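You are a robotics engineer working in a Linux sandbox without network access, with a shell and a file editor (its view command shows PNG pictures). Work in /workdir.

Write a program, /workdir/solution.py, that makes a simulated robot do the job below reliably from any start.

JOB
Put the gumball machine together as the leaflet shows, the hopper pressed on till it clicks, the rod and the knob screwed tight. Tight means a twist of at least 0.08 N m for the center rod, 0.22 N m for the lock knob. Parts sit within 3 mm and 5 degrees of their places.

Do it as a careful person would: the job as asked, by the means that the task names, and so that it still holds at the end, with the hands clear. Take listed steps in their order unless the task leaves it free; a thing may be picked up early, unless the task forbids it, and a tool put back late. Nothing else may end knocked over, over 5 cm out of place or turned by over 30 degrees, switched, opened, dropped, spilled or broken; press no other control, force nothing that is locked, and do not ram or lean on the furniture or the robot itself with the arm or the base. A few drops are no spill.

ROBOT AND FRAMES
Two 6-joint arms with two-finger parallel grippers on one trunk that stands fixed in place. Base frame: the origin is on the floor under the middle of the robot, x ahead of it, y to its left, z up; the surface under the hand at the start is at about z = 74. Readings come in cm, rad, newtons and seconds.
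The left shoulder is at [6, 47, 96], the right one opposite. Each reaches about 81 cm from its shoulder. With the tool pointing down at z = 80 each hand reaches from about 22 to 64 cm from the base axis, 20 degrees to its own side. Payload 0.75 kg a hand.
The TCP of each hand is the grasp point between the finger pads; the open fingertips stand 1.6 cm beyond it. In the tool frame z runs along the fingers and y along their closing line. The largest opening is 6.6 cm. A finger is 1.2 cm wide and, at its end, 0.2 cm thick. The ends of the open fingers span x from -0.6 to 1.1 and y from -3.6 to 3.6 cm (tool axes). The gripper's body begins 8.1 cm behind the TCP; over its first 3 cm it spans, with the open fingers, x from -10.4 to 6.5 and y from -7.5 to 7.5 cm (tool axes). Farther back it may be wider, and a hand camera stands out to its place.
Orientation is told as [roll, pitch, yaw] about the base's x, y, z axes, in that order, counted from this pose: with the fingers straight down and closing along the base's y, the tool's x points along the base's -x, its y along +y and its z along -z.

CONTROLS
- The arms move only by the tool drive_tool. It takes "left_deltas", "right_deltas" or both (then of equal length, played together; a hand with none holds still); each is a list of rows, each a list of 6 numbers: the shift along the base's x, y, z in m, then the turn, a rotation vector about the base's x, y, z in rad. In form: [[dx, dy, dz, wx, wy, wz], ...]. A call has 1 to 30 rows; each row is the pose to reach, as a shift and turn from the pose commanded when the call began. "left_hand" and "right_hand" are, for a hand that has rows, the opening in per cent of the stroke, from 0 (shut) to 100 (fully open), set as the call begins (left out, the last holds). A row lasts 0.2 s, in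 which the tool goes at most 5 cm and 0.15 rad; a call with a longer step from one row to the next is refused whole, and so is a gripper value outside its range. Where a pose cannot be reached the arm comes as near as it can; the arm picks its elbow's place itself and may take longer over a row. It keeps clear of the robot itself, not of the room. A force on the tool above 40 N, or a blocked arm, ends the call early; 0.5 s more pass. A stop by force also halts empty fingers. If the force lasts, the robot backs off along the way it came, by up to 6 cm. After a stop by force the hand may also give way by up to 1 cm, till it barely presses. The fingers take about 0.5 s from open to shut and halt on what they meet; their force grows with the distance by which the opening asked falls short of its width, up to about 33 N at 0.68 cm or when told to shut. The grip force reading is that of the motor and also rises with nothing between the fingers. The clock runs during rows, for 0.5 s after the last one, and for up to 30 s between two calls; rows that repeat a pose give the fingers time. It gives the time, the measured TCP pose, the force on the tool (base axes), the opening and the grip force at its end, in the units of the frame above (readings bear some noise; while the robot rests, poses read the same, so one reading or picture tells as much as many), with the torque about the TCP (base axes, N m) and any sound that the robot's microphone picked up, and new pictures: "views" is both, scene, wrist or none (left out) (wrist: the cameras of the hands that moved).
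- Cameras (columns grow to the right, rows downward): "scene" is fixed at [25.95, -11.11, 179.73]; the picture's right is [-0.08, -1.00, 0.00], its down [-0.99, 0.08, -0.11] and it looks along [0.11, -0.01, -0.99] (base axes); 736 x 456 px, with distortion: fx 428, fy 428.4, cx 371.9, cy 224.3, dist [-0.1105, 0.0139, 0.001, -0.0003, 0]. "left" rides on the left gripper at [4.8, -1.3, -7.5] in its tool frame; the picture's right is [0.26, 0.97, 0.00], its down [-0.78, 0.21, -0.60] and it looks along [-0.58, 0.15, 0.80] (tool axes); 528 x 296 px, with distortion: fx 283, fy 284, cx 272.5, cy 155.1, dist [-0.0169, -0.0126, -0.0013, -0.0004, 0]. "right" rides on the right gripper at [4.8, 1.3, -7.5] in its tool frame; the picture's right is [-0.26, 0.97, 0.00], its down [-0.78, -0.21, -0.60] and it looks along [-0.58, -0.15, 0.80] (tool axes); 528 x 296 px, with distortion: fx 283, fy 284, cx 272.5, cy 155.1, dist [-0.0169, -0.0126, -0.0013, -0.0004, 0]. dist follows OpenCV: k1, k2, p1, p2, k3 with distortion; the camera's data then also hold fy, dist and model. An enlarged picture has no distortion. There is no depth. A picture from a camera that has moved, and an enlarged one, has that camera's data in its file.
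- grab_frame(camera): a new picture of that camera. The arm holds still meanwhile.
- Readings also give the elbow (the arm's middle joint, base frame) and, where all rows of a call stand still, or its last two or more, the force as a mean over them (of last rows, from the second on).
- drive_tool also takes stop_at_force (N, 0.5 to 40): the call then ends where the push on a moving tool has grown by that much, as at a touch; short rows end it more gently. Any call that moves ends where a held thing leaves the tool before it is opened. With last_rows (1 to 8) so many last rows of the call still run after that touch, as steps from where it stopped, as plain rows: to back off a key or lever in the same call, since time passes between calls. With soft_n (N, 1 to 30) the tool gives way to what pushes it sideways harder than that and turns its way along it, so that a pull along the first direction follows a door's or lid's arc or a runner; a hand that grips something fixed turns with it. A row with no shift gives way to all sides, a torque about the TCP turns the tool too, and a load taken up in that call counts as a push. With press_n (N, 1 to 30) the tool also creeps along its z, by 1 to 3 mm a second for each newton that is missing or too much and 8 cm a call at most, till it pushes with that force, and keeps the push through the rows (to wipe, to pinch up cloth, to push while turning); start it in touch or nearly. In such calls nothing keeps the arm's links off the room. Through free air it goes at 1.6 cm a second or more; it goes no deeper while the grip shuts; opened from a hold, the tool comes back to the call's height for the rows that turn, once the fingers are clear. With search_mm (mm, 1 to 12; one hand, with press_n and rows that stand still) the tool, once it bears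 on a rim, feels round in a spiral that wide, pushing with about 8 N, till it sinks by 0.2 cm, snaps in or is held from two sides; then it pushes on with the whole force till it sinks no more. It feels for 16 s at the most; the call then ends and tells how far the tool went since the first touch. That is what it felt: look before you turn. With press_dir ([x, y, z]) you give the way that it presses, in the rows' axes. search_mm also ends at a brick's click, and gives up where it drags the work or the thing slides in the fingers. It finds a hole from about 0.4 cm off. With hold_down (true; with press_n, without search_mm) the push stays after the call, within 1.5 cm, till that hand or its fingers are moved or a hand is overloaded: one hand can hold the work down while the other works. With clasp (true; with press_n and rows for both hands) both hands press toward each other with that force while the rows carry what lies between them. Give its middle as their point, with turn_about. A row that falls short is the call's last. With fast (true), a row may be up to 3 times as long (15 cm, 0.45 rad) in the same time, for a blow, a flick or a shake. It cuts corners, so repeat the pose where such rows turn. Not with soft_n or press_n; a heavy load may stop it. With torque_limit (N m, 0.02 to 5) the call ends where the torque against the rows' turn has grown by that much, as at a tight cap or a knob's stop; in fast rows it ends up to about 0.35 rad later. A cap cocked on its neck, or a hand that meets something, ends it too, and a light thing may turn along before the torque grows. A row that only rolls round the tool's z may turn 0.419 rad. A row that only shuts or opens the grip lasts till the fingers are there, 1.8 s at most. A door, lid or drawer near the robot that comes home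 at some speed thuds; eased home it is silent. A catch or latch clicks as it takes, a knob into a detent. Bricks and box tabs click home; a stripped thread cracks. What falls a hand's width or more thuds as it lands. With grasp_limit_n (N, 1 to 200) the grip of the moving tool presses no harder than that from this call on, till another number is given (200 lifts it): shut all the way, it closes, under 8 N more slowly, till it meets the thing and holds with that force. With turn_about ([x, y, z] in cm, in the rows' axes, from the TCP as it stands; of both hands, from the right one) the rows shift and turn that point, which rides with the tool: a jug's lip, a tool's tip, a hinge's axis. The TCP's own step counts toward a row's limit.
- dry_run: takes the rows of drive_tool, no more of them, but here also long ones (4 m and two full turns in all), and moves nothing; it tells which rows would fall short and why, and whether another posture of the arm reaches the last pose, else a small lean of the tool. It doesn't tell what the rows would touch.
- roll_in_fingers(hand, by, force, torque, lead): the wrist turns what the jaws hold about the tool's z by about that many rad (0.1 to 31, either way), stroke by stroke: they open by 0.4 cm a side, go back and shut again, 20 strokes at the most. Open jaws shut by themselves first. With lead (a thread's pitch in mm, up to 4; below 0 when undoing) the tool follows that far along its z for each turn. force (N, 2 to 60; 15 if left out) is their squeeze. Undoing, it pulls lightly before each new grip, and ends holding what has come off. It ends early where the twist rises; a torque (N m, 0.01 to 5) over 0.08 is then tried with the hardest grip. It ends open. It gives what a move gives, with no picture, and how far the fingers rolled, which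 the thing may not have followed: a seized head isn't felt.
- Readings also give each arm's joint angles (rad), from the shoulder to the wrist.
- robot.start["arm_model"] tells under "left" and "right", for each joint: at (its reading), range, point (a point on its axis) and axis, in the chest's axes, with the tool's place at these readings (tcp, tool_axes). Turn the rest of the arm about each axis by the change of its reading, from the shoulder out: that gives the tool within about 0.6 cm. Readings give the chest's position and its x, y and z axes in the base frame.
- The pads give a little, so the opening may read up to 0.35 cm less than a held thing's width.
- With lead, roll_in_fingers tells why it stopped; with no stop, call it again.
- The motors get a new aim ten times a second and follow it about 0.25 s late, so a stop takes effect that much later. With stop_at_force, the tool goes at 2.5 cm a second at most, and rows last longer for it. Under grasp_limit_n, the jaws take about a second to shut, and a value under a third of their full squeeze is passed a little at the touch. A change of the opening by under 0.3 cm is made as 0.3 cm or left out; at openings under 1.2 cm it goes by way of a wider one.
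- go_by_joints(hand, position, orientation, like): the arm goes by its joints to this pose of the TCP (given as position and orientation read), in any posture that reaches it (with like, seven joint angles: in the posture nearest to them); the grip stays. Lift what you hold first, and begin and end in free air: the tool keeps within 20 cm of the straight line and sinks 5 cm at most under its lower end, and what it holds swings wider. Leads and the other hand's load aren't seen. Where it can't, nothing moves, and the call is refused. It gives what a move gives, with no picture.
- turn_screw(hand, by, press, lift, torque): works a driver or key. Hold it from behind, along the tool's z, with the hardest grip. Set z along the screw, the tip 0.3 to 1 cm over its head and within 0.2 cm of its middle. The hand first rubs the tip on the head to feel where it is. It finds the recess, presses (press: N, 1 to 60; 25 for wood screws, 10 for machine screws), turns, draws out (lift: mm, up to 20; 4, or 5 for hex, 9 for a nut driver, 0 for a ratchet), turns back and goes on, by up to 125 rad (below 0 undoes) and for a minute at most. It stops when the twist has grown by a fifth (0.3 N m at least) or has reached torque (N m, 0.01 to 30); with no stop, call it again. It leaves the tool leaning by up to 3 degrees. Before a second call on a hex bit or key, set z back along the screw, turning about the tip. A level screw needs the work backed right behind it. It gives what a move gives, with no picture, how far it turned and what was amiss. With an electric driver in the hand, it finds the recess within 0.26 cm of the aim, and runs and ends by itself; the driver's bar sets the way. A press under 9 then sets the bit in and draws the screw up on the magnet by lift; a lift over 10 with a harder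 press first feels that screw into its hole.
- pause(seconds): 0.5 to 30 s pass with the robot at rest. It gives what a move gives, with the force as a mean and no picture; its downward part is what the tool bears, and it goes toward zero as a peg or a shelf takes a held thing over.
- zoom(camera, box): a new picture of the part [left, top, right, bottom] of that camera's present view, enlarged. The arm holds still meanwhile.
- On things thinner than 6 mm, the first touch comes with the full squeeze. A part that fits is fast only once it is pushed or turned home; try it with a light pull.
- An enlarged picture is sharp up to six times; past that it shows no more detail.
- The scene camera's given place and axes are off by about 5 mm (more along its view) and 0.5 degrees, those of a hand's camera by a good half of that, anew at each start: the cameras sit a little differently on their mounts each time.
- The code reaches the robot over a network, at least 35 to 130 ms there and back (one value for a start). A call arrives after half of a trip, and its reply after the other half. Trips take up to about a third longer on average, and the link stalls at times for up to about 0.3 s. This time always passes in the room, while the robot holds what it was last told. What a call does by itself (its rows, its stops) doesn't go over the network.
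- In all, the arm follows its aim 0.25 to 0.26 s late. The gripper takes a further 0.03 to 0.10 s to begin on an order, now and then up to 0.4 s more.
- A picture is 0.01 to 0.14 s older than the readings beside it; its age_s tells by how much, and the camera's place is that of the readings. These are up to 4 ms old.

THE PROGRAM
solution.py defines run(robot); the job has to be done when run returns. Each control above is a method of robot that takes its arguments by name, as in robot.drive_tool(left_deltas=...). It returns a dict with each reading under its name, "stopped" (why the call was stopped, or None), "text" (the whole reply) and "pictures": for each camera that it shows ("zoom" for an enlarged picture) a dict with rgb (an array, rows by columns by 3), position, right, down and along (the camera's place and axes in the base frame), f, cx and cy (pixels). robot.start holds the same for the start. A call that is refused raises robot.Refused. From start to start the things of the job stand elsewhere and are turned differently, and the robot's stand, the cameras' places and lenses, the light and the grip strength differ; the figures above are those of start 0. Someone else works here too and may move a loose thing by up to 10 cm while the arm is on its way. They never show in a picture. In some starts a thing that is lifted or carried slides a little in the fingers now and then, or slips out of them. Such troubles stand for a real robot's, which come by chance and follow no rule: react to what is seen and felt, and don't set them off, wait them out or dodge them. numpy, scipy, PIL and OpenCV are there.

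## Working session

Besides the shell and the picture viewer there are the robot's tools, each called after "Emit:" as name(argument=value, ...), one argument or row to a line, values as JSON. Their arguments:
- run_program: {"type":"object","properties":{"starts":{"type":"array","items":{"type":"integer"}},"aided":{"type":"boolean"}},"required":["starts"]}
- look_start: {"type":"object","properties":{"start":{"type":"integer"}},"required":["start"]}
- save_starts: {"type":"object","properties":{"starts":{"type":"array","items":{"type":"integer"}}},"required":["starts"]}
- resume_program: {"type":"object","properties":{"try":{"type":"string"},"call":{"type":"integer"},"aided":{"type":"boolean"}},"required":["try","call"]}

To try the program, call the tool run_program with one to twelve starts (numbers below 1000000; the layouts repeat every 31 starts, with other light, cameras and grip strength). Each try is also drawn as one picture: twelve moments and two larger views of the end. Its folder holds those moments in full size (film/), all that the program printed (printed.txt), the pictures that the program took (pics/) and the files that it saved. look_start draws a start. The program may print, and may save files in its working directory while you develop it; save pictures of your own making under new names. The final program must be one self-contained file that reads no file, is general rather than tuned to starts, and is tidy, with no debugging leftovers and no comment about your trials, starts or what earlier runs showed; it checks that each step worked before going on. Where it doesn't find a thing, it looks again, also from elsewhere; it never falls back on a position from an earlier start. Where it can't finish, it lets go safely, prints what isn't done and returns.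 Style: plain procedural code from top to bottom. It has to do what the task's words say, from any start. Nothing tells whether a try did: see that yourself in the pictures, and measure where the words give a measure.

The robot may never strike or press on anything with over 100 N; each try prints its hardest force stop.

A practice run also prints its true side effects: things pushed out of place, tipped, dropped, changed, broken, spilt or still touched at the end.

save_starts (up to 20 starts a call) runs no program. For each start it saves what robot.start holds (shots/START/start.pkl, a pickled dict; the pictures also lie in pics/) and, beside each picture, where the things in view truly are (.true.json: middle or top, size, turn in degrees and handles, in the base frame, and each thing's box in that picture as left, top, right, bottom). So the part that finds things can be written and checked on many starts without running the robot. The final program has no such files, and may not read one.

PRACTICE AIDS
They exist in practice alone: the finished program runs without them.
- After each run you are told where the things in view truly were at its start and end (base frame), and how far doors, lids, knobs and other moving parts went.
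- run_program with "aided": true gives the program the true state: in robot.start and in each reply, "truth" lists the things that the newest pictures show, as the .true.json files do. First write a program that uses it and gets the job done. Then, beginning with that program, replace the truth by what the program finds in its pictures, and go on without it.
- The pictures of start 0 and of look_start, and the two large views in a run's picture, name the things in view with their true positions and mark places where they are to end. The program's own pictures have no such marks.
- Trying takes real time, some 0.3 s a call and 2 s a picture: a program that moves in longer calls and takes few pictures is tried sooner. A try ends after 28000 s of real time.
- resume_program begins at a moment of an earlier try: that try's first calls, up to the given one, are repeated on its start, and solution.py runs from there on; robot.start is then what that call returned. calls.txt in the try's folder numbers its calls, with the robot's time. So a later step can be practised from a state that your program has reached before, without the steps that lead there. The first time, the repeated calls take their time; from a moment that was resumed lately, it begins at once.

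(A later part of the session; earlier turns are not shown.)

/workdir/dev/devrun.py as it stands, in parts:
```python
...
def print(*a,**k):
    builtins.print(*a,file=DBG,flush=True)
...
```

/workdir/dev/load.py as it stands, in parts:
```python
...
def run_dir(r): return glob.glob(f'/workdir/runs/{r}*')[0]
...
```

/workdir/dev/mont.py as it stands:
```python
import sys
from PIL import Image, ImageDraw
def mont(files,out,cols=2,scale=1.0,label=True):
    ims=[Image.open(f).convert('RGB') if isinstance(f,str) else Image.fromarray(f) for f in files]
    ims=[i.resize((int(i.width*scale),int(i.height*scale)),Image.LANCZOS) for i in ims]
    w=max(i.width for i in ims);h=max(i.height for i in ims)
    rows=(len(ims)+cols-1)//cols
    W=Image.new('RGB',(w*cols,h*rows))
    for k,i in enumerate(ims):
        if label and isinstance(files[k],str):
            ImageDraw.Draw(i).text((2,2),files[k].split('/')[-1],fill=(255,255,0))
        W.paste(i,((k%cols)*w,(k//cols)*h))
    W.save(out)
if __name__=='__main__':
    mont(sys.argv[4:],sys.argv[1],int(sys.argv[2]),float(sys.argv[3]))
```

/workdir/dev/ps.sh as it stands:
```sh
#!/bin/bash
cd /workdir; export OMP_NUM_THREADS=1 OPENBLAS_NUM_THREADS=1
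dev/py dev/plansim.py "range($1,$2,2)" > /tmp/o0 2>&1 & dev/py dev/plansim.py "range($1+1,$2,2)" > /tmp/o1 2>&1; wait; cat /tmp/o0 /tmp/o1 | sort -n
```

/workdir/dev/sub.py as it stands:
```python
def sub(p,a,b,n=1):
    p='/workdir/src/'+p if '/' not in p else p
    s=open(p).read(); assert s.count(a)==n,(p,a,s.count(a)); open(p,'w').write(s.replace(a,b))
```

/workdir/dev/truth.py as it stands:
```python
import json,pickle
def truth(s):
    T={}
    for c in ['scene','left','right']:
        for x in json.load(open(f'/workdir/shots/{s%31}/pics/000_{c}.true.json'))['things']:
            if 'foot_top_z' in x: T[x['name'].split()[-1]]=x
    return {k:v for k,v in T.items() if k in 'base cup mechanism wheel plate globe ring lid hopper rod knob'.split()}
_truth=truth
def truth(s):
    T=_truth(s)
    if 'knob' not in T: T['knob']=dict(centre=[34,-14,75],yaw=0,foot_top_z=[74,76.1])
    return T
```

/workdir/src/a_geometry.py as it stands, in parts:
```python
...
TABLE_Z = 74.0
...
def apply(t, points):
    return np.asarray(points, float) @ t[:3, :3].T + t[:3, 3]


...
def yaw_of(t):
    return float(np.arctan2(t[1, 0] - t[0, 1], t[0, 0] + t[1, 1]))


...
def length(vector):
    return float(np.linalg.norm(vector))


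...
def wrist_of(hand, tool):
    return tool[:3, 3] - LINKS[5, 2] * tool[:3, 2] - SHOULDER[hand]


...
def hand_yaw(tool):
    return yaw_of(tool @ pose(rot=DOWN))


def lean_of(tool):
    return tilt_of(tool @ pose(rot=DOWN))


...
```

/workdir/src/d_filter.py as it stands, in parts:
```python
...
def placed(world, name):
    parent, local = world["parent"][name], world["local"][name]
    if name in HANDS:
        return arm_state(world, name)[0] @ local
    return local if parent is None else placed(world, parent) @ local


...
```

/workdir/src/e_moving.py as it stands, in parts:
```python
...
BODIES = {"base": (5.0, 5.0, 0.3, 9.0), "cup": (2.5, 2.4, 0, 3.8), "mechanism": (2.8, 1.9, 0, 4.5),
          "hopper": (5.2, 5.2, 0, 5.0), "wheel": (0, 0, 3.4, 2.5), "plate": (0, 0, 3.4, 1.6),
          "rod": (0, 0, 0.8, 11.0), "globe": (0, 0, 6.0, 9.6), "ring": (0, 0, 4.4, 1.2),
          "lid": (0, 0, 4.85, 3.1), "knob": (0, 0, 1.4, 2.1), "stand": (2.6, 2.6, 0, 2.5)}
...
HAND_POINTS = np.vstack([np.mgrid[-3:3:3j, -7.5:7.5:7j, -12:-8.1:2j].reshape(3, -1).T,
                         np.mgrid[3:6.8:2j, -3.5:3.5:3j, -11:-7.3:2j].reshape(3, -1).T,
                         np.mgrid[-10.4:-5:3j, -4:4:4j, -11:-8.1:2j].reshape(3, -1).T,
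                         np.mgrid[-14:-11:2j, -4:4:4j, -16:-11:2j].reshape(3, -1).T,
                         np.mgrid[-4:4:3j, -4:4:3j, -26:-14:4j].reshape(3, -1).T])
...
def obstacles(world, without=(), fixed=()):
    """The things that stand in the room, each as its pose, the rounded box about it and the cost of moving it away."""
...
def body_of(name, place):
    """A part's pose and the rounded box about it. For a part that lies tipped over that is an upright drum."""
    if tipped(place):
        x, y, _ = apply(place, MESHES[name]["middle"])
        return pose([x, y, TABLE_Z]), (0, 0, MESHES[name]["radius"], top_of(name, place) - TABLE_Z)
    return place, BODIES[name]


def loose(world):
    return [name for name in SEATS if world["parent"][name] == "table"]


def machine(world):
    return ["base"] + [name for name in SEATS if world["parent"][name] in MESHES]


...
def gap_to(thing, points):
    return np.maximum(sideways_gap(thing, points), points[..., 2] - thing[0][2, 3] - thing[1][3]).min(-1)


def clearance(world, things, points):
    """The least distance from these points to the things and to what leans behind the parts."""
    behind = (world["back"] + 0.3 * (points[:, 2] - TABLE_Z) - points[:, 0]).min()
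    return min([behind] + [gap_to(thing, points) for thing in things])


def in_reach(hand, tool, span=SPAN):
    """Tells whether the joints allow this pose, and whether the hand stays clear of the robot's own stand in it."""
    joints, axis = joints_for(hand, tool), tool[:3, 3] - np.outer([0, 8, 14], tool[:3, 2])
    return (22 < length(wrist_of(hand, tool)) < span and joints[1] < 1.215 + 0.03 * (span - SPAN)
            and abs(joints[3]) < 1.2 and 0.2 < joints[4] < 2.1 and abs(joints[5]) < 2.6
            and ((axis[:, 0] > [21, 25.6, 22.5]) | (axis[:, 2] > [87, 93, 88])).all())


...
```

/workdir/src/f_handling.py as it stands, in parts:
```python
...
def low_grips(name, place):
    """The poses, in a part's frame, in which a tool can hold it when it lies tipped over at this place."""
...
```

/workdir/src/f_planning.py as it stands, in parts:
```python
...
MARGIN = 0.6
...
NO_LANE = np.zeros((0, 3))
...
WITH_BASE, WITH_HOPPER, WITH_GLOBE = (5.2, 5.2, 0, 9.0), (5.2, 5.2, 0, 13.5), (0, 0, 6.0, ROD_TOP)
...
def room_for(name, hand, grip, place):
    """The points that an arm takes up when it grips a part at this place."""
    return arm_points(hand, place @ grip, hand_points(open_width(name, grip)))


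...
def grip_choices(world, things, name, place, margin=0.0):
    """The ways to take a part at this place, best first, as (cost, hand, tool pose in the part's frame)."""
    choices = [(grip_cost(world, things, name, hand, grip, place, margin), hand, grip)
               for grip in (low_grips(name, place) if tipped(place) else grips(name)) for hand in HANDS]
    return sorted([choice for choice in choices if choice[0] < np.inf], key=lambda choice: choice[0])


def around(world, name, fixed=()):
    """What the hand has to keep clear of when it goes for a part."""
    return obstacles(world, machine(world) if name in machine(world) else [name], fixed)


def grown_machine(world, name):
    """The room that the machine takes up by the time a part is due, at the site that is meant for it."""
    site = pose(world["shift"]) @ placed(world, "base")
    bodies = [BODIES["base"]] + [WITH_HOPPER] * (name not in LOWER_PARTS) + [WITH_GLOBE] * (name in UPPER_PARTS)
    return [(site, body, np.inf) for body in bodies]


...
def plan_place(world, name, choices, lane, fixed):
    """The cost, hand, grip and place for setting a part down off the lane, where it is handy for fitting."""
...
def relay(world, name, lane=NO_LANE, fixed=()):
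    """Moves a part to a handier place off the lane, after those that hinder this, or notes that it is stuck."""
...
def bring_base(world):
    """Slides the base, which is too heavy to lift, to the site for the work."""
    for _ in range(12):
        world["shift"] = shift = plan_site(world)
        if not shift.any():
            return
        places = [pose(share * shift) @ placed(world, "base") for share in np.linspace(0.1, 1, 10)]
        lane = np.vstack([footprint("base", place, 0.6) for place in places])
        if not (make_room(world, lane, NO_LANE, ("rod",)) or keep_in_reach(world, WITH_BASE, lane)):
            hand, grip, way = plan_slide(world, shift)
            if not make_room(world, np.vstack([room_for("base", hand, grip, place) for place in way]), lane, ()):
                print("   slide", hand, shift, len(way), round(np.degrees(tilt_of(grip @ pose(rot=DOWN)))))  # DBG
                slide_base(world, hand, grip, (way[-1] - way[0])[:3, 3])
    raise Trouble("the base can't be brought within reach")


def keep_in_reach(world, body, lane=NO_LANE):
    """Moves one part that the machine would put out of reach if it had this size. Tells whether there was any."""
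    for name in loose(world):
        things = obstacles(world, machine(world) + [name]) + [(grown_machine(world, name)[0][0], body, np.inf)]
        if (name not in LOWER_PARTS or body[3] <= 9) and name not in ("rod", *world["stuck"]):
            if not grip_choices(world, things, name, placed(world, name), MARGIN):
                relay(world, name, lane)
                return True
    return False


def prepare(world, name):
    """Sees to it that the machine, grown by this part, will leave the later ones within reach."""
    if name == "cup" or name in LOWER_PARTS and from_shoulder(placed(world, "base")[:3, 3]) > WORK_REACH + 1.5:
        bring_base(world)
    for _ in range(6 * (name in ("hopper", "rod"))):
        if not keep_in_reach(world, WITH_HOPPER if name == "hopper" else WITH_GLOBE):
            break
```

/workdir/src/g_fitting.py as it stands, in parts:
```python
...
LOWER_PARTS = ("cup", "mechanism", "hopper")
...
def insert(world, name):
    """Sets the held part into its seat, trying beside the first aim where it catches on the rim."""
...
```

```bash
cd /workdir; cat src/e_moving.py; ls runs/091_start323 runs/091_start328
```

```text
# ---------------------------------------------------------------- moving

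SPAN = 59.7
FULL_OPENING = 6.6
SLACK = np.array([0.0035, 0.014, 0.008, 0.0045, 0.0045, 0.0045])
BACK_OFF = np.array([0.015, 0.05, 0.03, 0.03, 0.03, 0.03])
# The rounded box about each part: half its two sizes, the radius that is added all round, and its height.
BODIES = {"base": (5.0, 5.0, 0.3, 9.0), "cup": (2.5, 2.4, 0, 3.8), "mechanism": (2.8, 1.9, 0, 4.5),
          "hopper": (5.2, 5.2, 0, 5.0), "wheel": (0, 0, 3.4, 2.5), "plate": (0, 0, 3.4, 1.6),
          "rod": (0, 0, 0.8, 11.0), "globe": (0, 0, 6.0, 9.6), "ring": (0, 0, 4.4, 1.2),
          "lid": (0, 0, 4.85, 3.1), "knob": (0, 0, 1.4, 2.1), "stand": (2.6, 2.6, 0, 2.5)}
PLINTH = (6.4, 6.4, 0, 1.1)
TOLLS = dict.fromkeys(BODIES, 5.0) | {"rod": 20.0, "globe": 8.0, "hopper": 7.0}
HAND_POINTS = np.vstack([np.mgrid[-3:3:3j, -7.5:7.5:7j, -12:-8.1:2j].reshape(3, -1).T,
                         np.mgrid[3:6.8:2j, -3.5:3.5:3j, -11:-7.3:2j].reshape(3, -1).T,
                         np.mgrid[-10.4:-5:3j, -4:4:4j, -11:-8.1:2j].reshape(3, -1).T,
                         np.mgrid[-14:-11:2j, -4:4:4j, -16:-11:2j].reshape(3, -1).T,
                         np.mgrid[-4:4:3j, -4:4:3j, -26:-14:4j].reshape(3, -1).T])


class Trouble(Exception):
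    pass


def hand_points(width):
    sections = ((1.5, -0.15, 0.85, 0.2), (0, -0.7, 1.2, 0.85), (-1.6, -1.3, 1.5, 1.55), (-3.3, -1.9, 1.8, 2.3),
                (-5.3, -2.7, 3.2, 2.9))
    fingers = [(x, side * (width / 2 + y), z) for side in (1, -1) for z, x0, x1, thick in sections
               for x in (x0, x1) for y in (0, thick)]
    return np.vstack([HAND_POINTS, fingers])


def arm_points(hand, tool, points):
    """These points of the tool, and points on the underside of the forearm, when the tool has this pose."""
    joints, wrist = joints_for(hand, tool), SHOULDER[hand] + wrist_of(hand, tool)
    axes = turn([0, 0, joints[0]])
    elbow = SHOULDER[hand] + axes @ turn([0, joints[1], 0]) @ LINKS[1]
    line = np.linspace(wrist, elbow, 8) - 4.5 * UP
    return np.vstack([apply(tool, points), line + 3.5 * axes[:, 1], line, line - 3.5 * axes[:, 1]])


def obstacles(world, without=(), fixed=()):
    """The things that stand in the room, each as its pose, the rounded box about it and the cost of moving it away."""
    names = [name for name in BODIES
             if name in world["local"] and name not in without and world["parent"][name] not in HANDS]
    movable = set(loose(world)) - {*fixed, *world["stuck"]}
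    return ([(*body_of(name, placed(world, name)), TOLLS[name] if name in movable else np.inf) for name in names]
            + [(placed(world, "base"), PLINTH, np.inf) for name in names if name == "base"])


def tipped(place):
    return tilt_of(place) > 0.5


def top_of(name, place):
    return apply(place, MESHES[name]["points"])[:, 2].max()


def body_of(name, place):
    """A part's pose and the rounded box about it. For a part that lies tipped over that is an upright drum."""
    if tipped(place):
        x, y, _ = apply(place, MESHES[name]["middle"])
        return pose([x, y, TABLE_Z]), (0, 0, MESHES[name]["radius"], top_of(name, place) - TABLE_Z)
    return place, BODIES[name]


def loose(world):
    return [name for name in SEATS if world["parent"][name] == "table"]


def machine(world):
    return ["base"] + [name for name in SEATS if world["parent"][name] in MESHES]


def machine_top(world):
    return max(placed(world, name)[2, 3] + BODIES[name][3] for name in machine(world))


def in_base(world, name):
    return inverse(placed(world, "base")) @ placed(world, name)


def sideways_gap(thing, points):
    place, (x, y, radius, _) = thing[:2]
    local = np.abs((points[..., :2] - place[:2, 3]) @ turn([0, 0, yaw_of(place)])[:2, :2]) - [x, y]
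    return np.linalg.norm(np.maximum(local, 0), axis=-1) + np.minimum(local.max(-1), 0) - radius


def gap_to(thing, points):
    return np.maximum(sideways_gap(thing, points), points[..., 2] - thing[0][2, 3] - thing[1][3]).min(-1)


def clearance(world, things, points):
    """The least distance from these points to the things and to what leans behind the parts."""
    behind = (world["back"] + 0.3 * (points[:, 2] - TABLE_Z) - points[:, 0]).min()
    return min([behind] + [gap_to(thing, points) for thing in things])


def in_reach(hand, tool, span=SPAN):
    """Tells whether the joints allow this pose, and whether the hand stays clear of the robot's own stand in it."""
    joints, axis = joints_for(hand, tool), tool[:3, 3] - np.outer([0, 8, 14], tool[:3, 2])
    return (22 < length(wrist_of(hand, tool)) < span and joints[1] < 1.215 + 0.03 * (span - SPAN)
            and abs(joints[3]) < 1.2 and 0.2 < joints[4] < 2.1 and abs(joints[5]) < 2.6
            and ((axis[:, 0] > [21, 25.6, 22.5]) | (axis[:, 2] > [87, 93, 88])).all())


def heading(hand, point):
    return float(np.arctan2(point[1] - SHOULDER[hand][1], point[0] - SHOULDER[hand][0]))


def raised(t, height):
    return pose(UP * height) @ t


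def joints_to(world, hand, goal):
    """The joint readings at which the tool truly is at the goal; a goal that is too far is drawn in."""
    goal = goal @ inverse(world["local"][hand])
    wrist = wrist_of(hand, goal)
    too_far = max(1 - np.sqrt(max((SPAN + 0.3) ** 2 - wrist[2] ** 2, 1)) / length(wrist[:2]), 0)
    return joints_for(hand, pose(-too_far * wrist * [1, 1, 0]) @ goal) - world["offsets"][hand]


def percent(width):
    return float(np.clip(100 * width / FULL_OPENING, 0, 100))


def fine_path(hand, aims, scale):
    """These joint aims, without the first, and with more put in where a step would be too long for one row."""
    path = []
    for before, after in zip(aims, aims[1:]):
        step = difference(forward(hand, after)[0], forward(hand, before)[0])
        count = 1 + int(max(length(step[:3]) / 4.5, length(step[3:]) / 0.135) / scale)
        path += list(np.linspace(before, after, count + 1)[1:])
    return path


def drive(world, hand, aims, width=None, **options):
    """Plays a list of joint aims as rows, passing over those that the arm can't quite reach."""
    if width is not None:
        options[hand + "_hand"] = percent(width)
    for _ in range(14):
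        aims = fine_path(hand, [world["aim"][hand]] + aims, 3 if options.get("fast") else 1)
        start = forward(hand, world["aim"][hand])[0]
        rows = [(difference(forward(hand, aim)[0], start) * [0.01, 0.01, 0.01, 1, 1, 1]).tolist() for aim in aims[:22]]
        reply = call(world, "drive_tool", **{hand + "_deltas": rows}, **options)
        short = re.search(r"out of reach.*?row (\d+)", reply["text"])
        done = int(short[1]) if short else len(rows)
        world["aim"][hand], aims = aims[done - 1], aims[done:]
        if "force" in str(reply["stopped"]):
            world["bumps"].append(placed(world, hand))
            world["bias"][hand] = np.zeros(6)
        if short or reply["stopped"]:
            world["aim"][hand] = joints_for(hand, world["read"][hand]) + world["bias"][hand]
            fix_aim(world, hand)
        check_grip(world, hand, reply)
        if reply["stopped"] or not aims:
            return dict(reply, short=bool(short))
    raise Trouble(f"the {hand} hand can't reach where it should")


def move(world, hand, aims, **options):
    reply = drive(world, hand, aims, **options)
    if reply["stopped"]:
        raise Trouble(f"the {hand} hand was stopped on its way")
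    return reply


def check_grip(world, hand, reply):
    name = world["held"].get(hand)
    if name and ("left the tool" in str(reply["stopped"]) or opening(world, hand) < 0.5 * world["width"]):
        del world["held"][hand]
        over_seat = length(in_base(world, name)[:2, 3]) < 6 and SEATS[name][0] in machine(world)
        hang(world, name, SEATS[name][0] if over_seat else "table")
        raise astray(world, name, "slipped out of the fingers")


def astray(world, name, how):
    """Notes that a part has to be looked for, and gives the trouble to raise."""
    world["astray"].add(name)
    return Trouble(f"the {name} {how}")


def fix_aim(world, hand):
    """Has the robot command exactly the pose that this program takes for the commanded one, if it can."""
    aim = forward(hand, world["aim"][hand])[0]
    with suppress(world["robot"].Refused):
        call(world, "go_by_joints", hand=hand, position=aim[:3, 3].tolist(),
             orientation=Rotation.from_matrix(aim[:3, :3] @ DOWN).as_euler("xyz").tolist())


def glide(world, hand, goals, pace=3.5, free=True, **options):
    """Goes along straight lines through the goals.

    Each joint is led by the slack that its friction makes. A stretched arm is given time to lift its load.
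    """
    joints, here, aims = joints_for(hand, world["read"][hand]), placed(world, hand), []
    for goal in goals:
        step, first, last = difference(goal, here), joints_to(world, hand, here), joints_to(world, hand, goal)
        lifting = (first[1] - last[1]) / 0.025 * (hand in world["held"]) * ramp(first[1], 0.5, 0.9)
        turning = max(np.abs(last - first).max(), length(step[3:])) / 0.12
        count = 1 + int(max(length(step[:3]) / pace, turning, lifting))
        shares = np.arange(1, count + 1) / count
        if goal is goals[-1]:
            shares = np.r_[shares[:-1], 1 - np.array([0.45, 0.15, 0, 0]) / count]
        for share in shares:
            rot = forward(hand, first + share * (last - first) + world["offsets"][hand])[0] @ world["local"][hand]
            after = joints_to(world, hand, pose(here[:3, 3] + share * step[:3], rot[:3, :3]))
            world["way"][hand] = np.where(np.abs(after - joints) > 0.002, np.sign(after - joints), world["way"][hand])
            joints = after
            aims.append(joints + world["bias"][hand] + SLACK * world["way"][hand])
        here = goal
    if not move(world, hand, aims, **options)["short"] and free:
        world["bias"][hand] = world["bias"][hand] + 0.8 * (joints - joints_for(hand, world["read"][hand]))


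def settle(world, hand, goal, point, tolerance, tries=8, scale=1.0):
    """Brings a point of the tool close to where the goal has it, coming each time from above and from the same side."""
    for attempt in range(tries):
        joints = joints_to(world, hand, goal)
        way = np.where(joints_to(world, hand, raised(goal, -1)) - joints > 1e-3, 1.0, -1.0)
        way[[0, 3, 5]] = -1
        rest = joints + world["bias"][hand] + SLACK * way
        world["way"][hand] = way
        aims = [rest - way * BACK_OFF * scale * share for share in (1, 1, 1, 0.6, 0.3, 0.1, 0, 0)]
        if move(world, hand, aims)["short"]:
            break
        gain = 0.5 if attempt else 0.9
        world["bias"][hand] = world["bias"][hand] + gain * (joints - joints_for(hand, world["read"][hand]))
        miss = apply(placed(world, hand), point) - apply(goal, point)
        if max(length(miss[:2]) / tolerance, abs(miss[2]) / max(2 * tolerance, 0.12)) < max(1, (attempt - 1) / 2):
            break


def carried_points(world, hand):
    """Points of a hand and of what it holds, in the tool's frame."""
    points = hand_points(opening(world, hand))
    if hand in world["held"]:
        points = np.vstack([points, apply(inverse(placed(world, hand)), outline(world, world["held"][hand]))])
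    return points


def travel(world, hand, goal, **options):
    """Goes up, over everything that stands on the way, and down to the goal."""
    if OUTWARD[hand] * heading(hand, placed(world, hand)[:3, 3]) > 0.65:
        glide(world, hand, [side_pose(hand)], pace=4.2)
    here, points, things = placed(world, hand), carried_points(world, hand), obstacles(world)
    first, last = joints_to(world, hand, here), joints_to(world, hand, goal)
    height = min(here[2, 3], goal[2, 3])
    for share in np.linspace(0, 1, 25):
        rot = forward(hand, first + share * (last - first))[0][:3, :3]
        level = pose((here[:3, 3] + share * (goal[:3, 3] - here[:3, 3])) * [1, 1, 0], rot)
        while height < 112:
            spots = arm_points(hand, raised(level, height), points)
            if min([spots[:, 2].min() - TABLE_Z] + [gap_to(thing, spots) for thing in things]) > 2.2:
                break
            height += 0.5
    goals = [raised(end, height - end[2, 3]) for end in (here, goal) if end[2, 3] < height - 0.3]
    if here[2, 3] >= height - 0.3 and goals and length(difference(goal, here)[:2]) < 0.5:
        goals = []
    glide(world, hand, goals + [goal], **options)


def side_pose(hand, swing=0.43):
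    return pose(SHOULDER[hand], yaw=OUTWARD[hand] * swing) @ pose([26.4, 0, 10], DOWN)


def park(world, hand):
    """Takes a hand to the side, with the arm swung to where it hides least of the work from the camera above."""
    lens, here = world["lens"]["scene"], placed(world, hand)
    view = dict(lens, pose=camera_pose(lens), centre=np.array([lens["cx"], lens["cy"]]))
    work = GRID[30:190, 40:360]
    hidden = lambda swing: sampled(view, cover(view, arm_shapes(hand, side_pose(hand, swing))), work).mean()
    swing = min((0.43, 0.75, 1.05, 1.35, -0.5), key=lambda swing: hidden(swing) + 0.02 * abs(swing - 0.43))
    goals = [side_pose(hand, step) for step in (0.43, 0.9) if step < swing] + [side_pose(hand, swing)]
    if length(difference(goals[-1], here)[:3]) > 4:
        glide(world, hand, [raised(here, max(104 - here[2, 3], 0))] + goals, pace=4.2)
        fix_aim(world, hand)


def set_fingers(world, hand, width, rows=4, **options):
    return drive(world, hand, [world["aim"][hand]] * rows, width, **options)


def calibrate(world, hand):
    """Finds how the hand's camera sits, from the fingers in its own pictures."""
    for width in (FULL_OPENING, 3.0):
        set_fingers(world, hand, width)
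        tips = [(x, y * (width / 2 + 2), z) for x, z in ((-1.5, 2), (2, -1)) for y in (1, -1)]
        observe(world, snap(world, hand, apply(placed(world, hand), tips)), hand)
    set_fingers(world, hand, FULL_OPENING)


def view_pose(world, hand, name, yaw):
    """A free pose, turned as near to this yaw as can be, from which the hand's camera has a part in view."""
    things, points, eye = obstacles(world), hand_points(FULL_OPENING), world["mount"][hand][:3, 3]
    middle = apply(placed(world, name), MESHES[name]["middle"])
    nearest = 13 + 1.3 * MESHES[name]["radius"]
    towards = heading(hand, middle)
    yaws = towards + np.linspace(-2.4, 2.4, 17)
    choices = [(abs(wrap(way - yaw)) + 3 * lean + extra / 6, way, lean, nearest + extra)
               for way in np.r_[yaw, yaws] for lean in (0, 0.15, 0.3, 0.45) for extra in (0, 3, 6, 10, 15)]
    for _, way, lean, distance in sorted(choices):
        rot = leaning(way, lean)
        tool = pose(middle - rot @ (eye + distance * np.array([-0.47, -0.1 * eye[1], 0.87])), rot)
        if in_reach(hand, tool, SPAN - 1) and clearance(world, things, arm_points(hand, tool, points)) > 2.5:
            return tool
    raise Trouble(f"there is no place from which to look at the {name}")


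runs/091_start323:
calls.txt
cp_cup.pkl
cp_cup_held.pkl
cp_cup_in.pkl
cp_globe.pkl
cp_globe_held.pkl
cp_globe_in.pkl
cp_hopper.pkl
cp_hopper_held.pkl
cp_hopper_in.pkl
cp_knob.pkl
cp_knob2.pkl
cp_knob3.pkl
cp_knob4.pkl
cp_knob5.pkl
cp_knob6.pkl
cp_lid.pkl
cp_lid_held.pkl
cp_lid_in.pkl
cp_mechanism.pkl
cp_mechanism_held.pkl
cp_mechanism_in.pkl
cp_plate.pkl
cp_plate_held.pkl
cp_plate_in.pkl
cp_ring.pkl
cp_ring_held.pkl
cp_ring_in.pkl
cp_rod.pkl
cp_rod_held.pkl
cp_rod_in.pkl
cp_rod_run.pkl
cp_wheel.pkl
cp_wheel2.pkl
cp_wheel_held.pkl
cp_wheel_held2.pkl
cp_wheel_in.pkl
dbg.txt
film
film.png
log.pkl
pics
printed.txt
solution.py

runs/091_start328:
calls.txt
cp_cup.pkl
cp_cup_held.pkl
cp_cup_in.pkl
cp_hopper.pkl
cp_hopper_held.pkl
cp_hopper_in.pkl
cp_mechanism.pkl
cp_mechanism2.pkl
cp_mechanism_held.pkl
cp_mechanism_in.pkl
cp_plate.pkl
cp_plate_held.pkl
cp_plate_in.pkl
cp_rod.pkl
cp_rod2.pkl
cp_rod3.pkl
cp_rod4.pkl
cp_rod5.pkl
cp_rod6.pkl
cp_rod_held.pkl
cp_wheel.pkl
cp_wheel2.pkl
cp_wheel_held.pkl
cp_wheel_held2.pkl
cp_wheel_in.pkl
dbg.txt
film
film.png
log.pkl
pics
printed.txt
solution.py
```

```bash
cd /workdir; cat > dev/q5.py <<'E'
from load import *
import load
def cp(r,t):
    w,T,c=pickle.load(open(run_dir(r)+'/cp_%s.pkl'%t,'rb')); return w
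for tag in ('cup','mechanism','hopper','rod'):
    w=cp('091_start323',tag)
    print(tag,{n:placed(w,n)[:2,3].round(1).tolist() for n in ['base','stand']+loose(w)},w['stuck'],w['shift'])
    for body in (WITH_BASE,WITH_HOPPER,WITH_GLOBE):
        name='knob'
        things = obstacles(w, machine(w) + [name]) + [(grown_machine(w, name)[0][0], body, np.inf)]
        ch=grip_choices(w, things, name, placed(w, name), MARGIN)
        print('  ',body,len(ch),[(round(c[0],1),c[1]) for c in ch[:3]])
    ch=grip_choices(w, around(w,name), name, placed(w, name))
    print('  now',len(ch),[(round(c[0],1),c[1]) for c in ch[:3]])
    print('  plan',plan_place(w,name,ch,NO_LANE,())[:2])
E
dev/py dev/q5.py; grep -E "relay|slide|stuck|fetch" runs/091_start323/dbg.txt | cut -c1-150 | head -40
```

```text
cup {'base': [53.2, -13.6], 'stand': [53.5, -27.9], 'cup': [50.0, 13.6], 'mechanism': [30.4, 14.3], 'hopper': [36.1, 3.0], 'wheel': [35.7, -10.1], 'plate': [52.7, 3.9], 'rod': [53.5, -27.9], 'globe': [51.1, -46.6], 'ring': [26.0, -22.9], 'lid': [33.6, -38.1], 'knob': [36.5, -22.9]} set() [0. 0. 0.]
   (5.2, 5.2, 0, 9.0) 91 [(np.float64(0.4), 'right'), (np.float64(0.5), 'right'), (np.float64(0.5), 'right')]
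   (5.2, 5.2, 0, 13.5) 86 [(np.float64(0.4), 'right'), (np.float64(0.5), 'right'), (np.float64(0.5), 'right')]
   (0, 0, 6.0, 23.3) 83 [(np.float64(0.4), 'right'), (np.float64(0.5), 'right'), (np.float64(0.5), 'right')]
  now 91 [(np.float64(0.2), 'right'), (np.float64(0.4), 'right'), (np.float64(0.4), 'right')]
  plan (np.float64(1.2850267703050746), 'right')
mechanism {'base': [46.4, -16.9], 'stand': [53.9, -27.6], 'mechanism': [30.7, 14.6], 'hopper': [36.4, 3.2], 'wheel': [26.0, -9.3], 'plate': [53.0, 4.1], 'rod': [53.9, -27.6], 'globe': [51.5, -46.4], 'ring': [26.4, -22.7], 'lid': [34.0, -37.9], 'knob': [36.9, -22.7]} set() [0. 0. 0.]
   (5.2, 5.2, 0, 9.0) 20 [(np.float64(1.4), 'right'), (np.float64(1.5), 'right'), (np.float64(1.5), 'right')]
   (5.2, 5.2, 0, 13.5) 4 [(np.float64(3.8), 'right'), (np.float64(3.8), 'right'), (np.float64(8.9), 'right')]
   (0, 0, 6.0, 23.3) 0 []
  now 28 [(np.float64(1.1), 'right'), (np.float64(1.1), 'right'), (np.float64(1.1), 'right')]
  plan (np.float64(1.2564826972330068), 'right')
hopper {'base': [46.4, -17.0], 'stand': [53.9, -27.6], 'hopper': [36.4, 3.2], 'wheel': [26.0, -9.3], 'plate': [52.9, 4.1], 'rod': [53.9, -27.6], 'globe': [51.4, -46.4], 'ring': [26.4, -22.7], 'lid': [34.0, -37.9], 'knob': [36.9, -22.8]} set() [0. 0. 0.]
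   (5.2, 5.2, 0, 9.0) 20 [(np.float64(1.4), 'right'), (np.float64(1.5), 'right'), (np.float64(1.5), 'right')]
   (5.2, 5.2, 0, 13.5) 4 [(np.float64(3.8), 'right'), (np.float64(3.9), 'right'), (np.float64(8.9), 'right')]
   (0, 0, 6.0, 23.3) 0 []
  now 21 [(np.float64(1.1), 'right'), (np.float64(1.1), 'right'), (np.float64(1.2), 'right')]
  plan (np.float64(1.2560991030543154), 'right')
rod {'base': [45.6, -17.8], 'stand': [53.9, -27.7], 'rod': [53.9, -27.7], 'globe': [51.5, -46.5], 'ring': [26.4, -22.8], 'lid': [34.0, -38.0], 'knob': [36.9, -22.8]} set() [0. 0. 0.]
   (5.2, 5.2, 0, 9.0) 13 [(np.float64(1.5), 'right'), (np.float64(1.7), 'right'), (np.float64(1.7), 'right')]
   (5.2, 5.2, 0, 13.5) 2 [(np.float64(3.8), 'right'), (np.float64(9.0), 'right')]
   (0, 0, 6.0, 23.3) 0 []
  now 0 []
  plan (inf, None)
   relay wheel 0.6 right [26.  -9.5] 0
   slide right [-7.31 -3.54  0.02] 11 10
   relay cup 5.2 left [36. -7.] 10
   fetch cup 0.9 0
   relay mechanism 4.5 left [27.25  6.75] 0
   fetch mechanism 1.9 0
   fetch hopper 0.6 0
   fetch wheel 0.1 0
   fetch wheel 0.1 0
   fetch plate 2.5 36
   stuck knob
   fetch rod 1.2 10
   fetch globe 0.2 0
   fetch ring 0.4 0
   fetch lid 0.0 0
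   stuck knob
   stuck knob
   stuck knob
   stuck knob
   stuck knob
   stuck knob
   stuck knob
   stuck knob
   stuck knob
   stuck knob
   stuck knob
   stuck knob
   stuck knob
   stuck knob
   stuck knob
   stuck knob
   stuck knob
   stuck knob
   stuck knob
   stuck knob
   stuck knob
   stuck knob
   stuck knob
   stuck knob
   stuck knob
```

```bash
cd /workdir; grep -n "UPPER_PARTS =\|LOWER_PARTS =\|^SEATS\|^TIPPINGS" -A4 src/*.py | head -40; nproc; (time dev/ps.sh 0 31) > /tmp/ps_base.txt 2>&1; cat /tmp/ps_base.txt
```

```text
src/d_finding.py:14:TIPPINGS = {"cup": [(0, 0, 2.2), (np.pi / 2, 0, 0), (0, np.pi / 2, 0), (np.pi, 0, 0)],
src/d_finding.py-15-            "mechanism": [(0, 0.96, 2.9), (0.8, 0, 0), (-np.pi / 2, 0, 0)], "rod": [(0, 0, 3.8), (np.pi / 2, 0, 0)],
src/d_finding.py-16-            "knob": [(0, 0, 0.8), (0, np.pi / 2, 0), (np.pi, 0, 0)]}
src/d_finding.py-17-ROD_IN_STAND = pose([0, 0, 0.4])
src/d_finding.py-18-# Places, yaws and leans from which the hands' cameras see all of the table between them.
--
src/g_fitting.py:5:SEATS = {"cup": ("base", (0, 0.73, 4.19), 2, 0.55), "mechanism": ("base", (0, -4.91, 4.48), 1, 4.5),
src/g_fitting.py-6-         "hopper": ("base", (0, 0, 8.5), 2, 0.55), "wheel": ("hopper", (0, 0, 9.6), 6, 3.9),
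src/g_fitting.py-7-         "plate": ("wheel", (0, 0, 10.5), 3, 1.6), "rod": ("hopper", (0, 0, 12.9), 12, 0.6),
src/g_fitting.py-8-         "globe": ("hopper", (0, 0, 9.6), 12, 1.85), "ring": ("hopper", (0, 0, 18.5), 12, 0.75),
src/g_fitting.py-9-         "lid": ("rod", (0, 0, 19.1), 12, 4.2), "knob": ("rod", (0, 0, 22.75), 12, 0.55)}
src/g_fitting.py:10:LOWER_PARTS = ("cup", "mechanism", "hopper")
src/g_fitting.py:11:UPPER_PARTS = ("globe", "ring", "lid", "knob")
src/g_fitting.py-12-# These go over a stud. They are held lightly for that, so that they can right themselves on it.
src/g_fitting.py-13-THREADED_ON = ("wheel", "rod", "lid", "knob")
src/g_fitting.py-14-FROM_SIDE, FROM_FRONT = -1.6, -0.5
src/g_fitting.py-15-
2
0 Sr3/0 (68) me>l0 ho~19 wh>l47 wh~28 pl>l0 pl~10 kn~36 (68) [ 40. -13.] 16s
1 wh>r0 Sr13/0 (60) me>l0 ho~19 pl>l0 kn>l19 (68) [ 43. -17.] 24s
2 Sr8/0 cu>r0 (60) me>l0 ho~36 pl>l36 kn>r28 (60) [ 46. -16.] 20s
3 Sr10/0 (68) wh>r47 ho~28 wh~28 pl>l19 kn~28 (51) [ 45. -21.] 12s
4 Sr6/0 cu>l0 (68) me>l0 ho~19 wh>l0 pl~28 kn~36 (68) [ 40. -12.] 17s
5 ri>r0 Sl23/9 cu>l0 (42) me>l0 ho>l0 wh>l47 wh~28 pl>l28 ro~19 kn>l0 kn~10 (51) [ 36. -11.] 26s
6 Sr7/0 (68) me>l0 ho>l0 wh>l10 pl>l10 ro~10 kn~10 (68) [ 41. -14.] 18s
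7 Sr12/0 (34) me>r28 wh>l51 ho~19 pl>l19 pl~19 ri~10 (34) [34. -7.] 20s
8 Sr3/0 (51) me>l0 wh>r43 ho~28 wh~10 pl>l10 kn~36 (60) [ 45. -18.] 20s
9 ri>r0 Sr15/0 Sr2/0 cu>r19 (42) me>l0 ho>l0 ho~10 pl~10 ro~10 (42) [ 35. -16.] 34s
10 Sr4/0 (60) me>r19 ho~19 pl>l36 (60) [ 44. -19.] 17s
11 cu>r10 me>l0 Sl27/35 Sr7/0 (60) ho>l0 pl>l0 ro~28 kn~19 (68) [ 44. -18.] 38s
12 Sr2/0 (60) me>l0 ho>l19 wh~36 pl~19 (60) [ 44. -16.] 22s
13 wh>r0 Sr8/9 cu>l0 (51) me>l0 pl~36 kn~43 (60) [ 45. -16.] 26s
14 ri>r0 Sr8/0 (60) me>l19 ho~19 wh~19 pl~10 (68) [ 43. -18.] 23s
15 kn>r0 Sr21/0 cu>l0 (51) me>l0 ho>l0 wh~43 pl~36 (51) [ 43. -23.] 30s
16 ri>r10 Sr26/18 cu>l28 (42) me>l0 ho>l0 wh>l47 pl>l19 ro~19 (51) [ 37. -18.] 19s
17 Sr6/0 cu>l0 (51) me>l0 ho~36 wh~19 pl>l19 kn>l19 (60) [ 38. -15.] 19s
18 Sr10/0 cu>l0 (51) me>l0 ho>l0 ro>r10 wh~36 pl>l28 (60) [ 41. -20.] 24s
19 Sr5/0 (60) me>r0 ho~28 wh>l36 pl~28 (60) [ 42. -12.] 16s
20 (60) me>l0 ho~19 wh~36 pl>l19 (68) [ 41. -13.] 12s
21 ri>r0 Sr13/0 cu>l0 (51) me>l0 ho~43 wh~28 pl>l19 ro~10 kn>l28 (68) [ 40. -15.] 22s
22 Sr16/0 cu>l0 (51) me>l0 ho>l0 wh~19 pl>l28 (60) [ 40. -18.] 22s
23 ri>r0 Sr9/0 cu>l0 (60) ho~36 wh~43 pl>l0 ro~10 kn~36 (68) [ 41. -16.] 25s
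24 Sr4/0 (60) me>l0 wh~36 pl>l0 ri~36 (68) [ 42. -16.] 19s
25 ri>r10 Sr12/0 cu>r19 (51) ho>l28 wh~10 pl>l28 ro~19 kn>l10 (60) [ 43. -20.] 22s
26 Sr6/0 (25) me>l0 ho~10 pl>l19 (34) [ 30. -16.] 18s
27 ri>r0 Sr8/0 cu>l0 (60) me>l0 ho~28 wh>l0 wh~19 ro~10 kn>l28 (68) [ 42. -12.] 28s
28 ri>r0 Sl18/9 Sr9/0 cu>l0 (60) me>l0 ho~28 wh>l19 pl>l0 kn>r28 (60) [ 39. -14.] 32s
29 kn>r10 Sr23/0 cu>l0 (42) me>l10 ho>l0 wh~19 pl>l28 ro~10 (42) [ 35. -17.] 25s
30 li>r28 kn>r0 Sr31/9 cu>l0 (42) ho>l0 wh~51 ro>r10 pl~28 li~28 (42) [ 44. -28.] 25s

real	6m14.428s
user	10m43.952s
sys	0m0.385s
```

```bash
cd /workdir; cp -r src /tmp/src_bak_1150; cat > /tmp/e.py <<'E'
import sys; sys.path.insert(0,'dev')
from sub import sub
sub('f_planning.py','''def keep_in_reach(world, body, lane=NO_LANE):
    """Moves one part that the machine would put out of reach if it had this size. Tells whether there was any."""
    for name in loose(world):
        things = obstacles(world, machine(world) + [name]) + [(grown_machine(world, name)[0][0], body, np.inf)]
        if (name not in LOWER_PARTS or body[3] <= 9) and name not in ("rod", *world["stuck"]):
            if not grip_choices(world, things, name, placed(world, name), MARGIN):
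                relay(world, name, lane)
                return True
    return False
''','''def keep_in_reach(world, lane=NO_LANE):
    """Moves one part that the machine would have put out of reach by the time it is due. Tells if there was any."""
    for name in [name for name in loose(world) if name not in ("rod", *world["stuck"])]:
        things = obstacles(world, machine(world) + [name]) + grown_machine(world, name)
        if not grip_choices(world, things, name, placed(world, name), MARGIN):
            relay(world, name, lane)
            return True
    return False
''')
sub('f_planning.py','keep_in_reach(world, WITH_BASE, lane)','keep_in_reach(world, lane)')
sub('f_planning.py','if not keep_in_reach(world, WITH_HOPPER if name == "hopper" else WITH_GLOBE):','if not keep_in_reach(world):')
E
dev/py /tmp/e.py; (time dev/ps.sh 0 31) > /tmp/ps_v1.txt 2>&1; cat /tmp/ps_v1.txt
```

```text
0 Sr3/0 (68) me>l0 kn>r36 ho~19 wh>l47 wh~28 pl>l0 pl~10 (68) [ 40. -13.] 28s
1 wh>r0 Sr13/0 (60) me>l0 ho~19 pl>l0 kn>l19 (68) [ 43. -17.] 33s
2 Sr8/0 cu>r0 (60) me>l0 kn>r36 ho~36 pl>l36 (60) [ 46. -16.] 26s
3 ro>r0 kn>r28 Sr10/0 (68) ho~28 TROUBLE wheel: the wheel can't be brought within reach [ 46. -22.] 35s
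4 Sr6/0 cu>l0 (68) me>l0 ho~19 wh>l0 pl~28 kn~36 (68) [ 40. -12.] 23s
5 ri>r0 Sl23/9 cu>l0 (42) me>l0 ho>l0 wh>l47 wh~28 pl>l28 ro~19 kn>l0 kn~10 (51) [ 36. -11.] 33s
6 Sr7/0 (68) me>l0 ho>l0 wh>l10 pl>l10 ro~10 kn~10 (68) [ 41. -14.] 21s
7 Sr12/0 (34) me>r28 wh>l51 ho~19 pl>l19 pl~19 ri~10 (34) [34. -7.] 22s
8 Sr3/0 (51) me>l0 wh>r43 ho~28 wh~10 pl>l10 kn~36 (60) [ 45. -18.] 22s
9 ri>r0 Sr15/0 Sr2/0 cu>r19 (42) me>l0 ho>l0 ho~10 pl~10 ro~10 (42) [ 35. -16.] 34s
10 Sr4/0 (60) me>r19 ho~19 pl>l36 (60) [ 44. -19.] 19s
11 cu>r10 me>l0 Sl27/35 Sr7/0 (60) ho>l0 pl>l0 ro~28 kn~19 (68) [ 44. -18.] 41s
12 Sr2/0 (60) me>l0 ho>l19 wh~36 pl~19 (60) [ 44. -16.] 24s
13 wh>r0 kn>r0 Sr13/9 cu>l0 (60) me>r28 pl~36 kn~10 (68) [ 40. -15.] 44s
14 ri>r0 Sr8/0 (60) me>l19 ho~19 wh~19 pl~10 (68) [ 43. -18.] 28s
15 kn>r0 Sr21/0 cu>l0 (51) me>l0 ho>l0 wh~43 pl~36 (51) [ 43. -23.] 28s
16 ri>r10 Sr26/18 cu>l28 (42) me>l0 ho>l0 wh>l47 pl>l19 ro~19 (51) [ 37. -18.] 28s
17 Sr6/0 cu>l0 (51) me>l0 ho~36 wh~19 pl>l19 kn>l19 (60) [ 38. -15.] 20s
18 Sr10/0 cu>l0 (51) me>l0 ho>l0 ro>r10 wh~36 pl>l28 (60) [ 41. -20.] 25s
19 Sr5/0 (60) me>r0 ho~28 wh>l36 pl~28 (60) [ 42. -12.] 14s
20 (60) me>l0 ho~19 wh~36 pl>l19 (68) [ 41. -13.] 12s
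21 ri>r0 Sr13/0 cu>l0 (51) me>l0 ho~43 wh~28 pl>l19 ro~10 kn>l28 (68) [ 40. -15.] 21s
22 Sr16/0 cu>l0 (51) me>l0 ho>l0 wh~19 pl>l28 (60) [ 40. -18.] 23s
23 ri>r0 Sr9/0 cu>l0 (60) ho~36 wh~43 pl>l0 ro~10 kn~36 (68) [ 41. -16.] 32s
24 Sr4/0 (60) me>l0 wh~36 pl>l0 ri~36 (68) [ 42. -16.] 16s
25 ri>r10 Sr12/0 cu>r19 (51) ho>l28 wh~10 pl>l28 ro~19 kn>l10 (60) [ 43. -20.] 22s
26 Sr6/0 (25) me>l0 ho~10 pl>l19 (34) [ 30. -16.] 19s
27 ri>r0 Sr8/0 cu>l0 (60) me>l0 ho~28 wh>l0 wh~19 ro~10 kn>l28 (68) [ 42. -12.] 28s
28 ri>r0 Sl18/9 kn>r28 Sr9/0 cu>l0 (60) me>l0 ho~28 wh>l19 pl>l0 (60) [ 39. -14.] 37s
29 kn>r10 Sr23/0 cu>l0 (42) me>l10 ho>l0 wh~19 pl>l28 ro~10 (42) [ 35. -17.] 26s
30 li>r28 kn>r0 Sr31/9 cu>l0 (42) ho>l0 wh~51 ro>r10 pl~28 li~28 (42) [ 44. -28.] 26s

real	7m22.828s
user	11m36.672s
sys	0m0.584s
```

```bash
cd /workdir; cat > /tmp/e.py <<'E'
import sys; sys.path.insert(0,'dev')
from sub import sub
sub('f_planning.py','''def keep_in_reach(world, lane=NO_LANE):
    """Moves one part that the machine would have put out of reach by the time it is due. Tells if there was any."""
    for name in [name for name in loose(world) if name not in ("rod", *world["stuck"])]:
        things = obstacles(world, machine(world) + [name]) + grown_machine(world, name)
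''','''def keep_in_reach(world, lane=NO_LANE):
    """Moves one part that the base, after sliding along the lane, or else the growing machine would put out of reach.

    Tells whether there was any.
    """
    for name in [name for name in loose(world) if name not in ("rod", *world["stuck"])]:
        things = obstacles(world, machine(world) + [name]) + grown_machine(world, "cup" if len(lane) else name)
''')
E
dev/py /tmp/e.py; cat > dev/q6.py <<'E'
from load import *
import load
def cp(r,t):
    w,T,c=pickle.load(open(run_dir(r)+'/cp_%s.pkl'%t,'rb')); return w
w=cp('091_start328','rod4')
print({n:placed(w,n)[:3,3].round(1).tolist() for n in ['base','stand']+loose(w)},w['stuck'],w['astray'],w['back'])
name='rod'; P=placed(w,name); print(P, np.degrees(yaw_of(placed(w,'stand'))))
things=around(w,name)
names=[n for n in BODIES if n!='rod']
for grip in low_grips(name,P):
    for hand in ['right']:
        tool=P@grip
        pts=room_for(name,hand,grip,P)
        print(hand,round(np.degrees(hand_yaw(tool))),round(np.degrees(lean_of(tool))),in_reach(hand,tool),round(length(wrist_of(hand,tool)),1),'low',round(apply(tool,HAND_POINTS)[:,2].min()-TABLE_Z,1),'back',round(clearance(w,[],pts),1),{n:round(float(gap_to(body_of(n,placed(w,n)),pts)),1) for n in names if gap_to(body_of(n,placed(w,n)),pts)<.6})
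E
dev/py dev/q6.py; (time dev/ps.sh 0 31) > /tmp/ps_v2.txt 2>&1; cat /tmp/ps_v2.txt
```

```text
{'base': [40.4, -20.8, 74.0], 'stand': [58.9, -17.8, 74.0], 'rod': [52.0, -17.5, 74.7], 'globe': [51.9, -30.4, 74.0], 'ring': [29.7, -16.0, 74.0], 'lid': [35.3, -41.1, 74.0], 'knob': [31.7, 2.6, 74.0]} set() {'rod'} 72.8565178039613
[[  0.61   0.     0.8   52.01]
 [  0.8    0.    -0.61 -17.48]
 [ -0.     1.     0.    74.67]
 [  0.     0.     0.     1.  ]] 0.2017884352286103
right -37 37 False 62.3 low 2.0 back 0.2 {'globe': -1.4, 'stand': -1.2}
right -37 28 False 60.7 low 4.2 back 2.1 {'globe': -1.9, 'stand': -1.0}
right -37 18 True 59.1 low 6.4 back 4.2 {'globe': -0.9, 'stand': -0.8}
right -37 9 True 57.5 low 8.4 back 6.0 {'globe': -0.9, 'stand': -0.6}
right -37 0 True 56.1 low 9.3 back 8.1 {'base': 0.4, 'hopper': 0.3, 'globe': -0.7, 'stand': -0.4}
right -37 10 True 54.8 low 8.1 back 10.5 {'base': 0.4, 'hopper': 0.5, 'globe': -0.4, 'stand': -0.5}
right -37 19 True 53.8 low 6.7 back 12.9 {'base': 0.3, 'mechanism': 0.0, 'hopper': -0.8, 'globe': 0.1, 'stand': -0.5}
right -37 28 True 53.0 low 5.3 back 15.3 {'base': -0.7, 'mechanism': -0.7, 'hopper': -2.3, 'wheel': -0.1, 'plate': -0.1, 'stand': -0.6}
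right -37 37 True 52.5 low 3.5 back 16.1 {'base': -1.8, 'mechanism': -0.8, 'hopper': -3.2, 'wheel': -1.1, 'plate': -1.1, 'stand': -0.6}
right -37 47 True 52.3 low 1.7 back 16.0 {'base': -2.6, 'cup': 0.2, 'mechanism': -1.3, 'hopper': -3.2, 'wheel': -1.2, 'plate': -1.2, 'stand': -0.7}
right 143 37 True 52.5 low 2.0 back 15.8 {'base': -1.9, 'mechanism': -1.2, 'hopper': -3.2, 'wheel': -1.1, 'plate': -1.1, 'stand': -1.0}
right 143 28 True 53.0 low 4.2 back 15.8 {'base': -0.9, 'mechanism': -1.2, 'hopper': -2.4, 'wheel': -0.3, 'plate': -0.3, 'globe': 0.5, 'stand': -0.9}
right 143 18 True 53.8 low 6.4 back 15.8 {'base': -0.2, 'mechanism': -1.3, 'hopper': -0.9, 'globe': -0.1, 'stand': -0.9}
right 143 9 True 54.8 low 8.4 back 14.6 {'base': 0.0, 'mechanism': -0.5, 'hopper': -0.1, 'globe': -0.5, 'stand': -0.9}
right 143 0 True 56.0 low 9.3 back 13.2 {'hopper': -0.0, 'globe': -0.8, 'stand': -0.8}
right 143 10 True 57.5 low 8.1 back 11.8 {'hopper': 0.1, 'globe': -0.9, 'stand': -0.7}
right 143 19 True 59.1 low 6.7 back 10.6 {'hopper': -0.1, 'globe': -0.9, 'stand': -0.9}
right 143 28 False 60.6 low 5.3 back 9.2 {'globe': -1.9, 'stand': -1.1}
right 143 37 False 62.3 low 3.5 back 6.0 {'globe': -1.3, 'stand': -1.4}
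right 143 47 False 64.1 low 1.7 back 2.6 {'globe': -2.2, 'stand': -1.7}
0 Sr3/0 (68) me>l0 kn>r36 ho~19 wh>l47 wh~28 pl>l0 pl~10 (68) [ 40. -13.] 19s
1 wh>r0 Sr13/0 (60) me>l0 ho~19 pl>l0 kn>l19 (68) [ 43. -17.] 26s
2 Sr8/0 cu>r0 (60) me>l0 kn>r36 ho~36 pl>l36 (60) [ 46. -16.] 21s
3 Sr10/0 (68) wh>r47 kn>r19 ho~28 wh~28 pl>l19 (51) [ 45. -21.] 14s
4 Sr6/0 cu>l0 (68) me>l0 ho~19 wh>l0 pl~28 kn~36 (68) [ 40. -12.] 20s
5 ri>r0 Sl23/9 cu>l0 (42) me>l0 ho>l0 wh>l47 wh~28 pl>l28 ro~19 kn>l0 kn~10 (51) [ 36. -11.] 32s
6 Sr7/0 (68) me>l0 ho>l0 wh>l10 pl>l10 ro~10 kn~10 (68) [ 41. -14.] 18s
7 Sr12/0 (34) me>r28 wh>l51 ho~19 pl>l19 pl~19 ri~10 (34) [34. -7.] 22s
8 Sr3/0 (51) me>l0 wh>r43 ho~28 wh~10 pl>l10 kn~36 (60) [ 45. -18.] 21s
9 ri>r0 Sr15/0 Sr2/0 cu>r19 (42) me>l0 ho>l0 ho~10 pl~10 ro~10 (42) [ 35. -16.] 30s
10 Sr4/0 (60) me>r19 ho~19 pl>l36 (60) [ 44. -19.] 16s
11 cu>r10 me>l0 Sl27/35 Sr7/0 (60) ho>l0 pl>l0 ro~28 kn~19 (68) [ 44. -18.] 33s
12 Sr2/0 (60) me>l0 ho>l19 wh~36 pl~19 (60) [ 44. -16.] 21s
13 wh>r0 Sr8/9 cu>l0 (51) me>l0 kn>r0 pl~36 (60) [ 45. -16.] 30s
14 ri>r0 Sr8/0 (60) me>l19 ho~19 wh~19 pl~10 (68) [ 43. -18.] 21s
15 kn>r0 Sr21/0 cu>l0 (51) me>l0 ho>l0 wh~43 pl~36 (51) [ 43. -23.] 27s
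16 ri>r10 Sr26/18 cu>l28 (42) me>l0 ho>l0 wh>l47 pl>l19 ro~19 (51) [ 37. -18.] 21s
17 Sr6/0 cu>l0 (51) me>l0 ho~36 wh~19 pl>l19 kn>l19 (60) [ 38. -15.] 22s
18 Sr10/0 cu>l0 (51) me>l0 ho>l0 ro>r10 wh~36 pl>l28 (60) [ 41. -20.] 24s
19 Sr5/0 (60) me>r0 ho~28 wh>l36 pl~28 (60) [ 42. -12.] 14s
20 (60) me>l0 ho~19 wh~36 pl>l19 (68) [ 41. -13.] 11s
21 ri>r0 Sr13/0 cu>l0 (51) me>l0 ho~43 wh~28 pl>l19 ro~10 kn>l28 (68) [ 40. -15.] 28s
22 Sr16/0 cu>l0 (51) me>l0 ho>l0 wh~19 pl>l28 (60) [ 40. -18.] 28s
23 ri>r0 Sr9/0 cu>l0 (60) ho~36 wh~43 pl>l0 ro~10 kn~36 (68) [ 41. -16.] 26s
24 Sr4/0 (60) me>l0 wh~36 pl>l0 ri~36 (68) [ 42. -16.] 20s
25 ri>r10 Sr12/0 cu>r19 (51) ho>l28 wh~10 pl>l28 ro~19 kn>l10 (60) [ 43. -20.] 21s
26 Sr6/0 (25) me>l0 ho~10 pl>l19 (34) [ 30. -16.] 21s
27 ri>r0 Sr8/0 cu>l0 (60) me>l0 ho~28 wh>l0 wh~19 ro~10 kn>l28 (68) [ 42. -12.] 27s
28 ri>r0 Sl18/9 Sr9/0 cu>l0 (60) me>l0 kn>r28 ho~28 wh>l19 pl>l0 (60) [ 39. -14.] 32s
29 kn>r10 Sr23/0 cu>l0 (42) me>l10 ho>l0 wh~19 pl>l28 ro~10 (42) [ 35. -17.] 25s
30 li>r28 kn>r0 Sr31/9 cu>l0 (42) ho>l0 wh~51 ro>r10 pl~28 li~28 (42) [ 44. -28.] 26s

real	6m27.147s
user	10m57.962s
sys	0m0.432s
```

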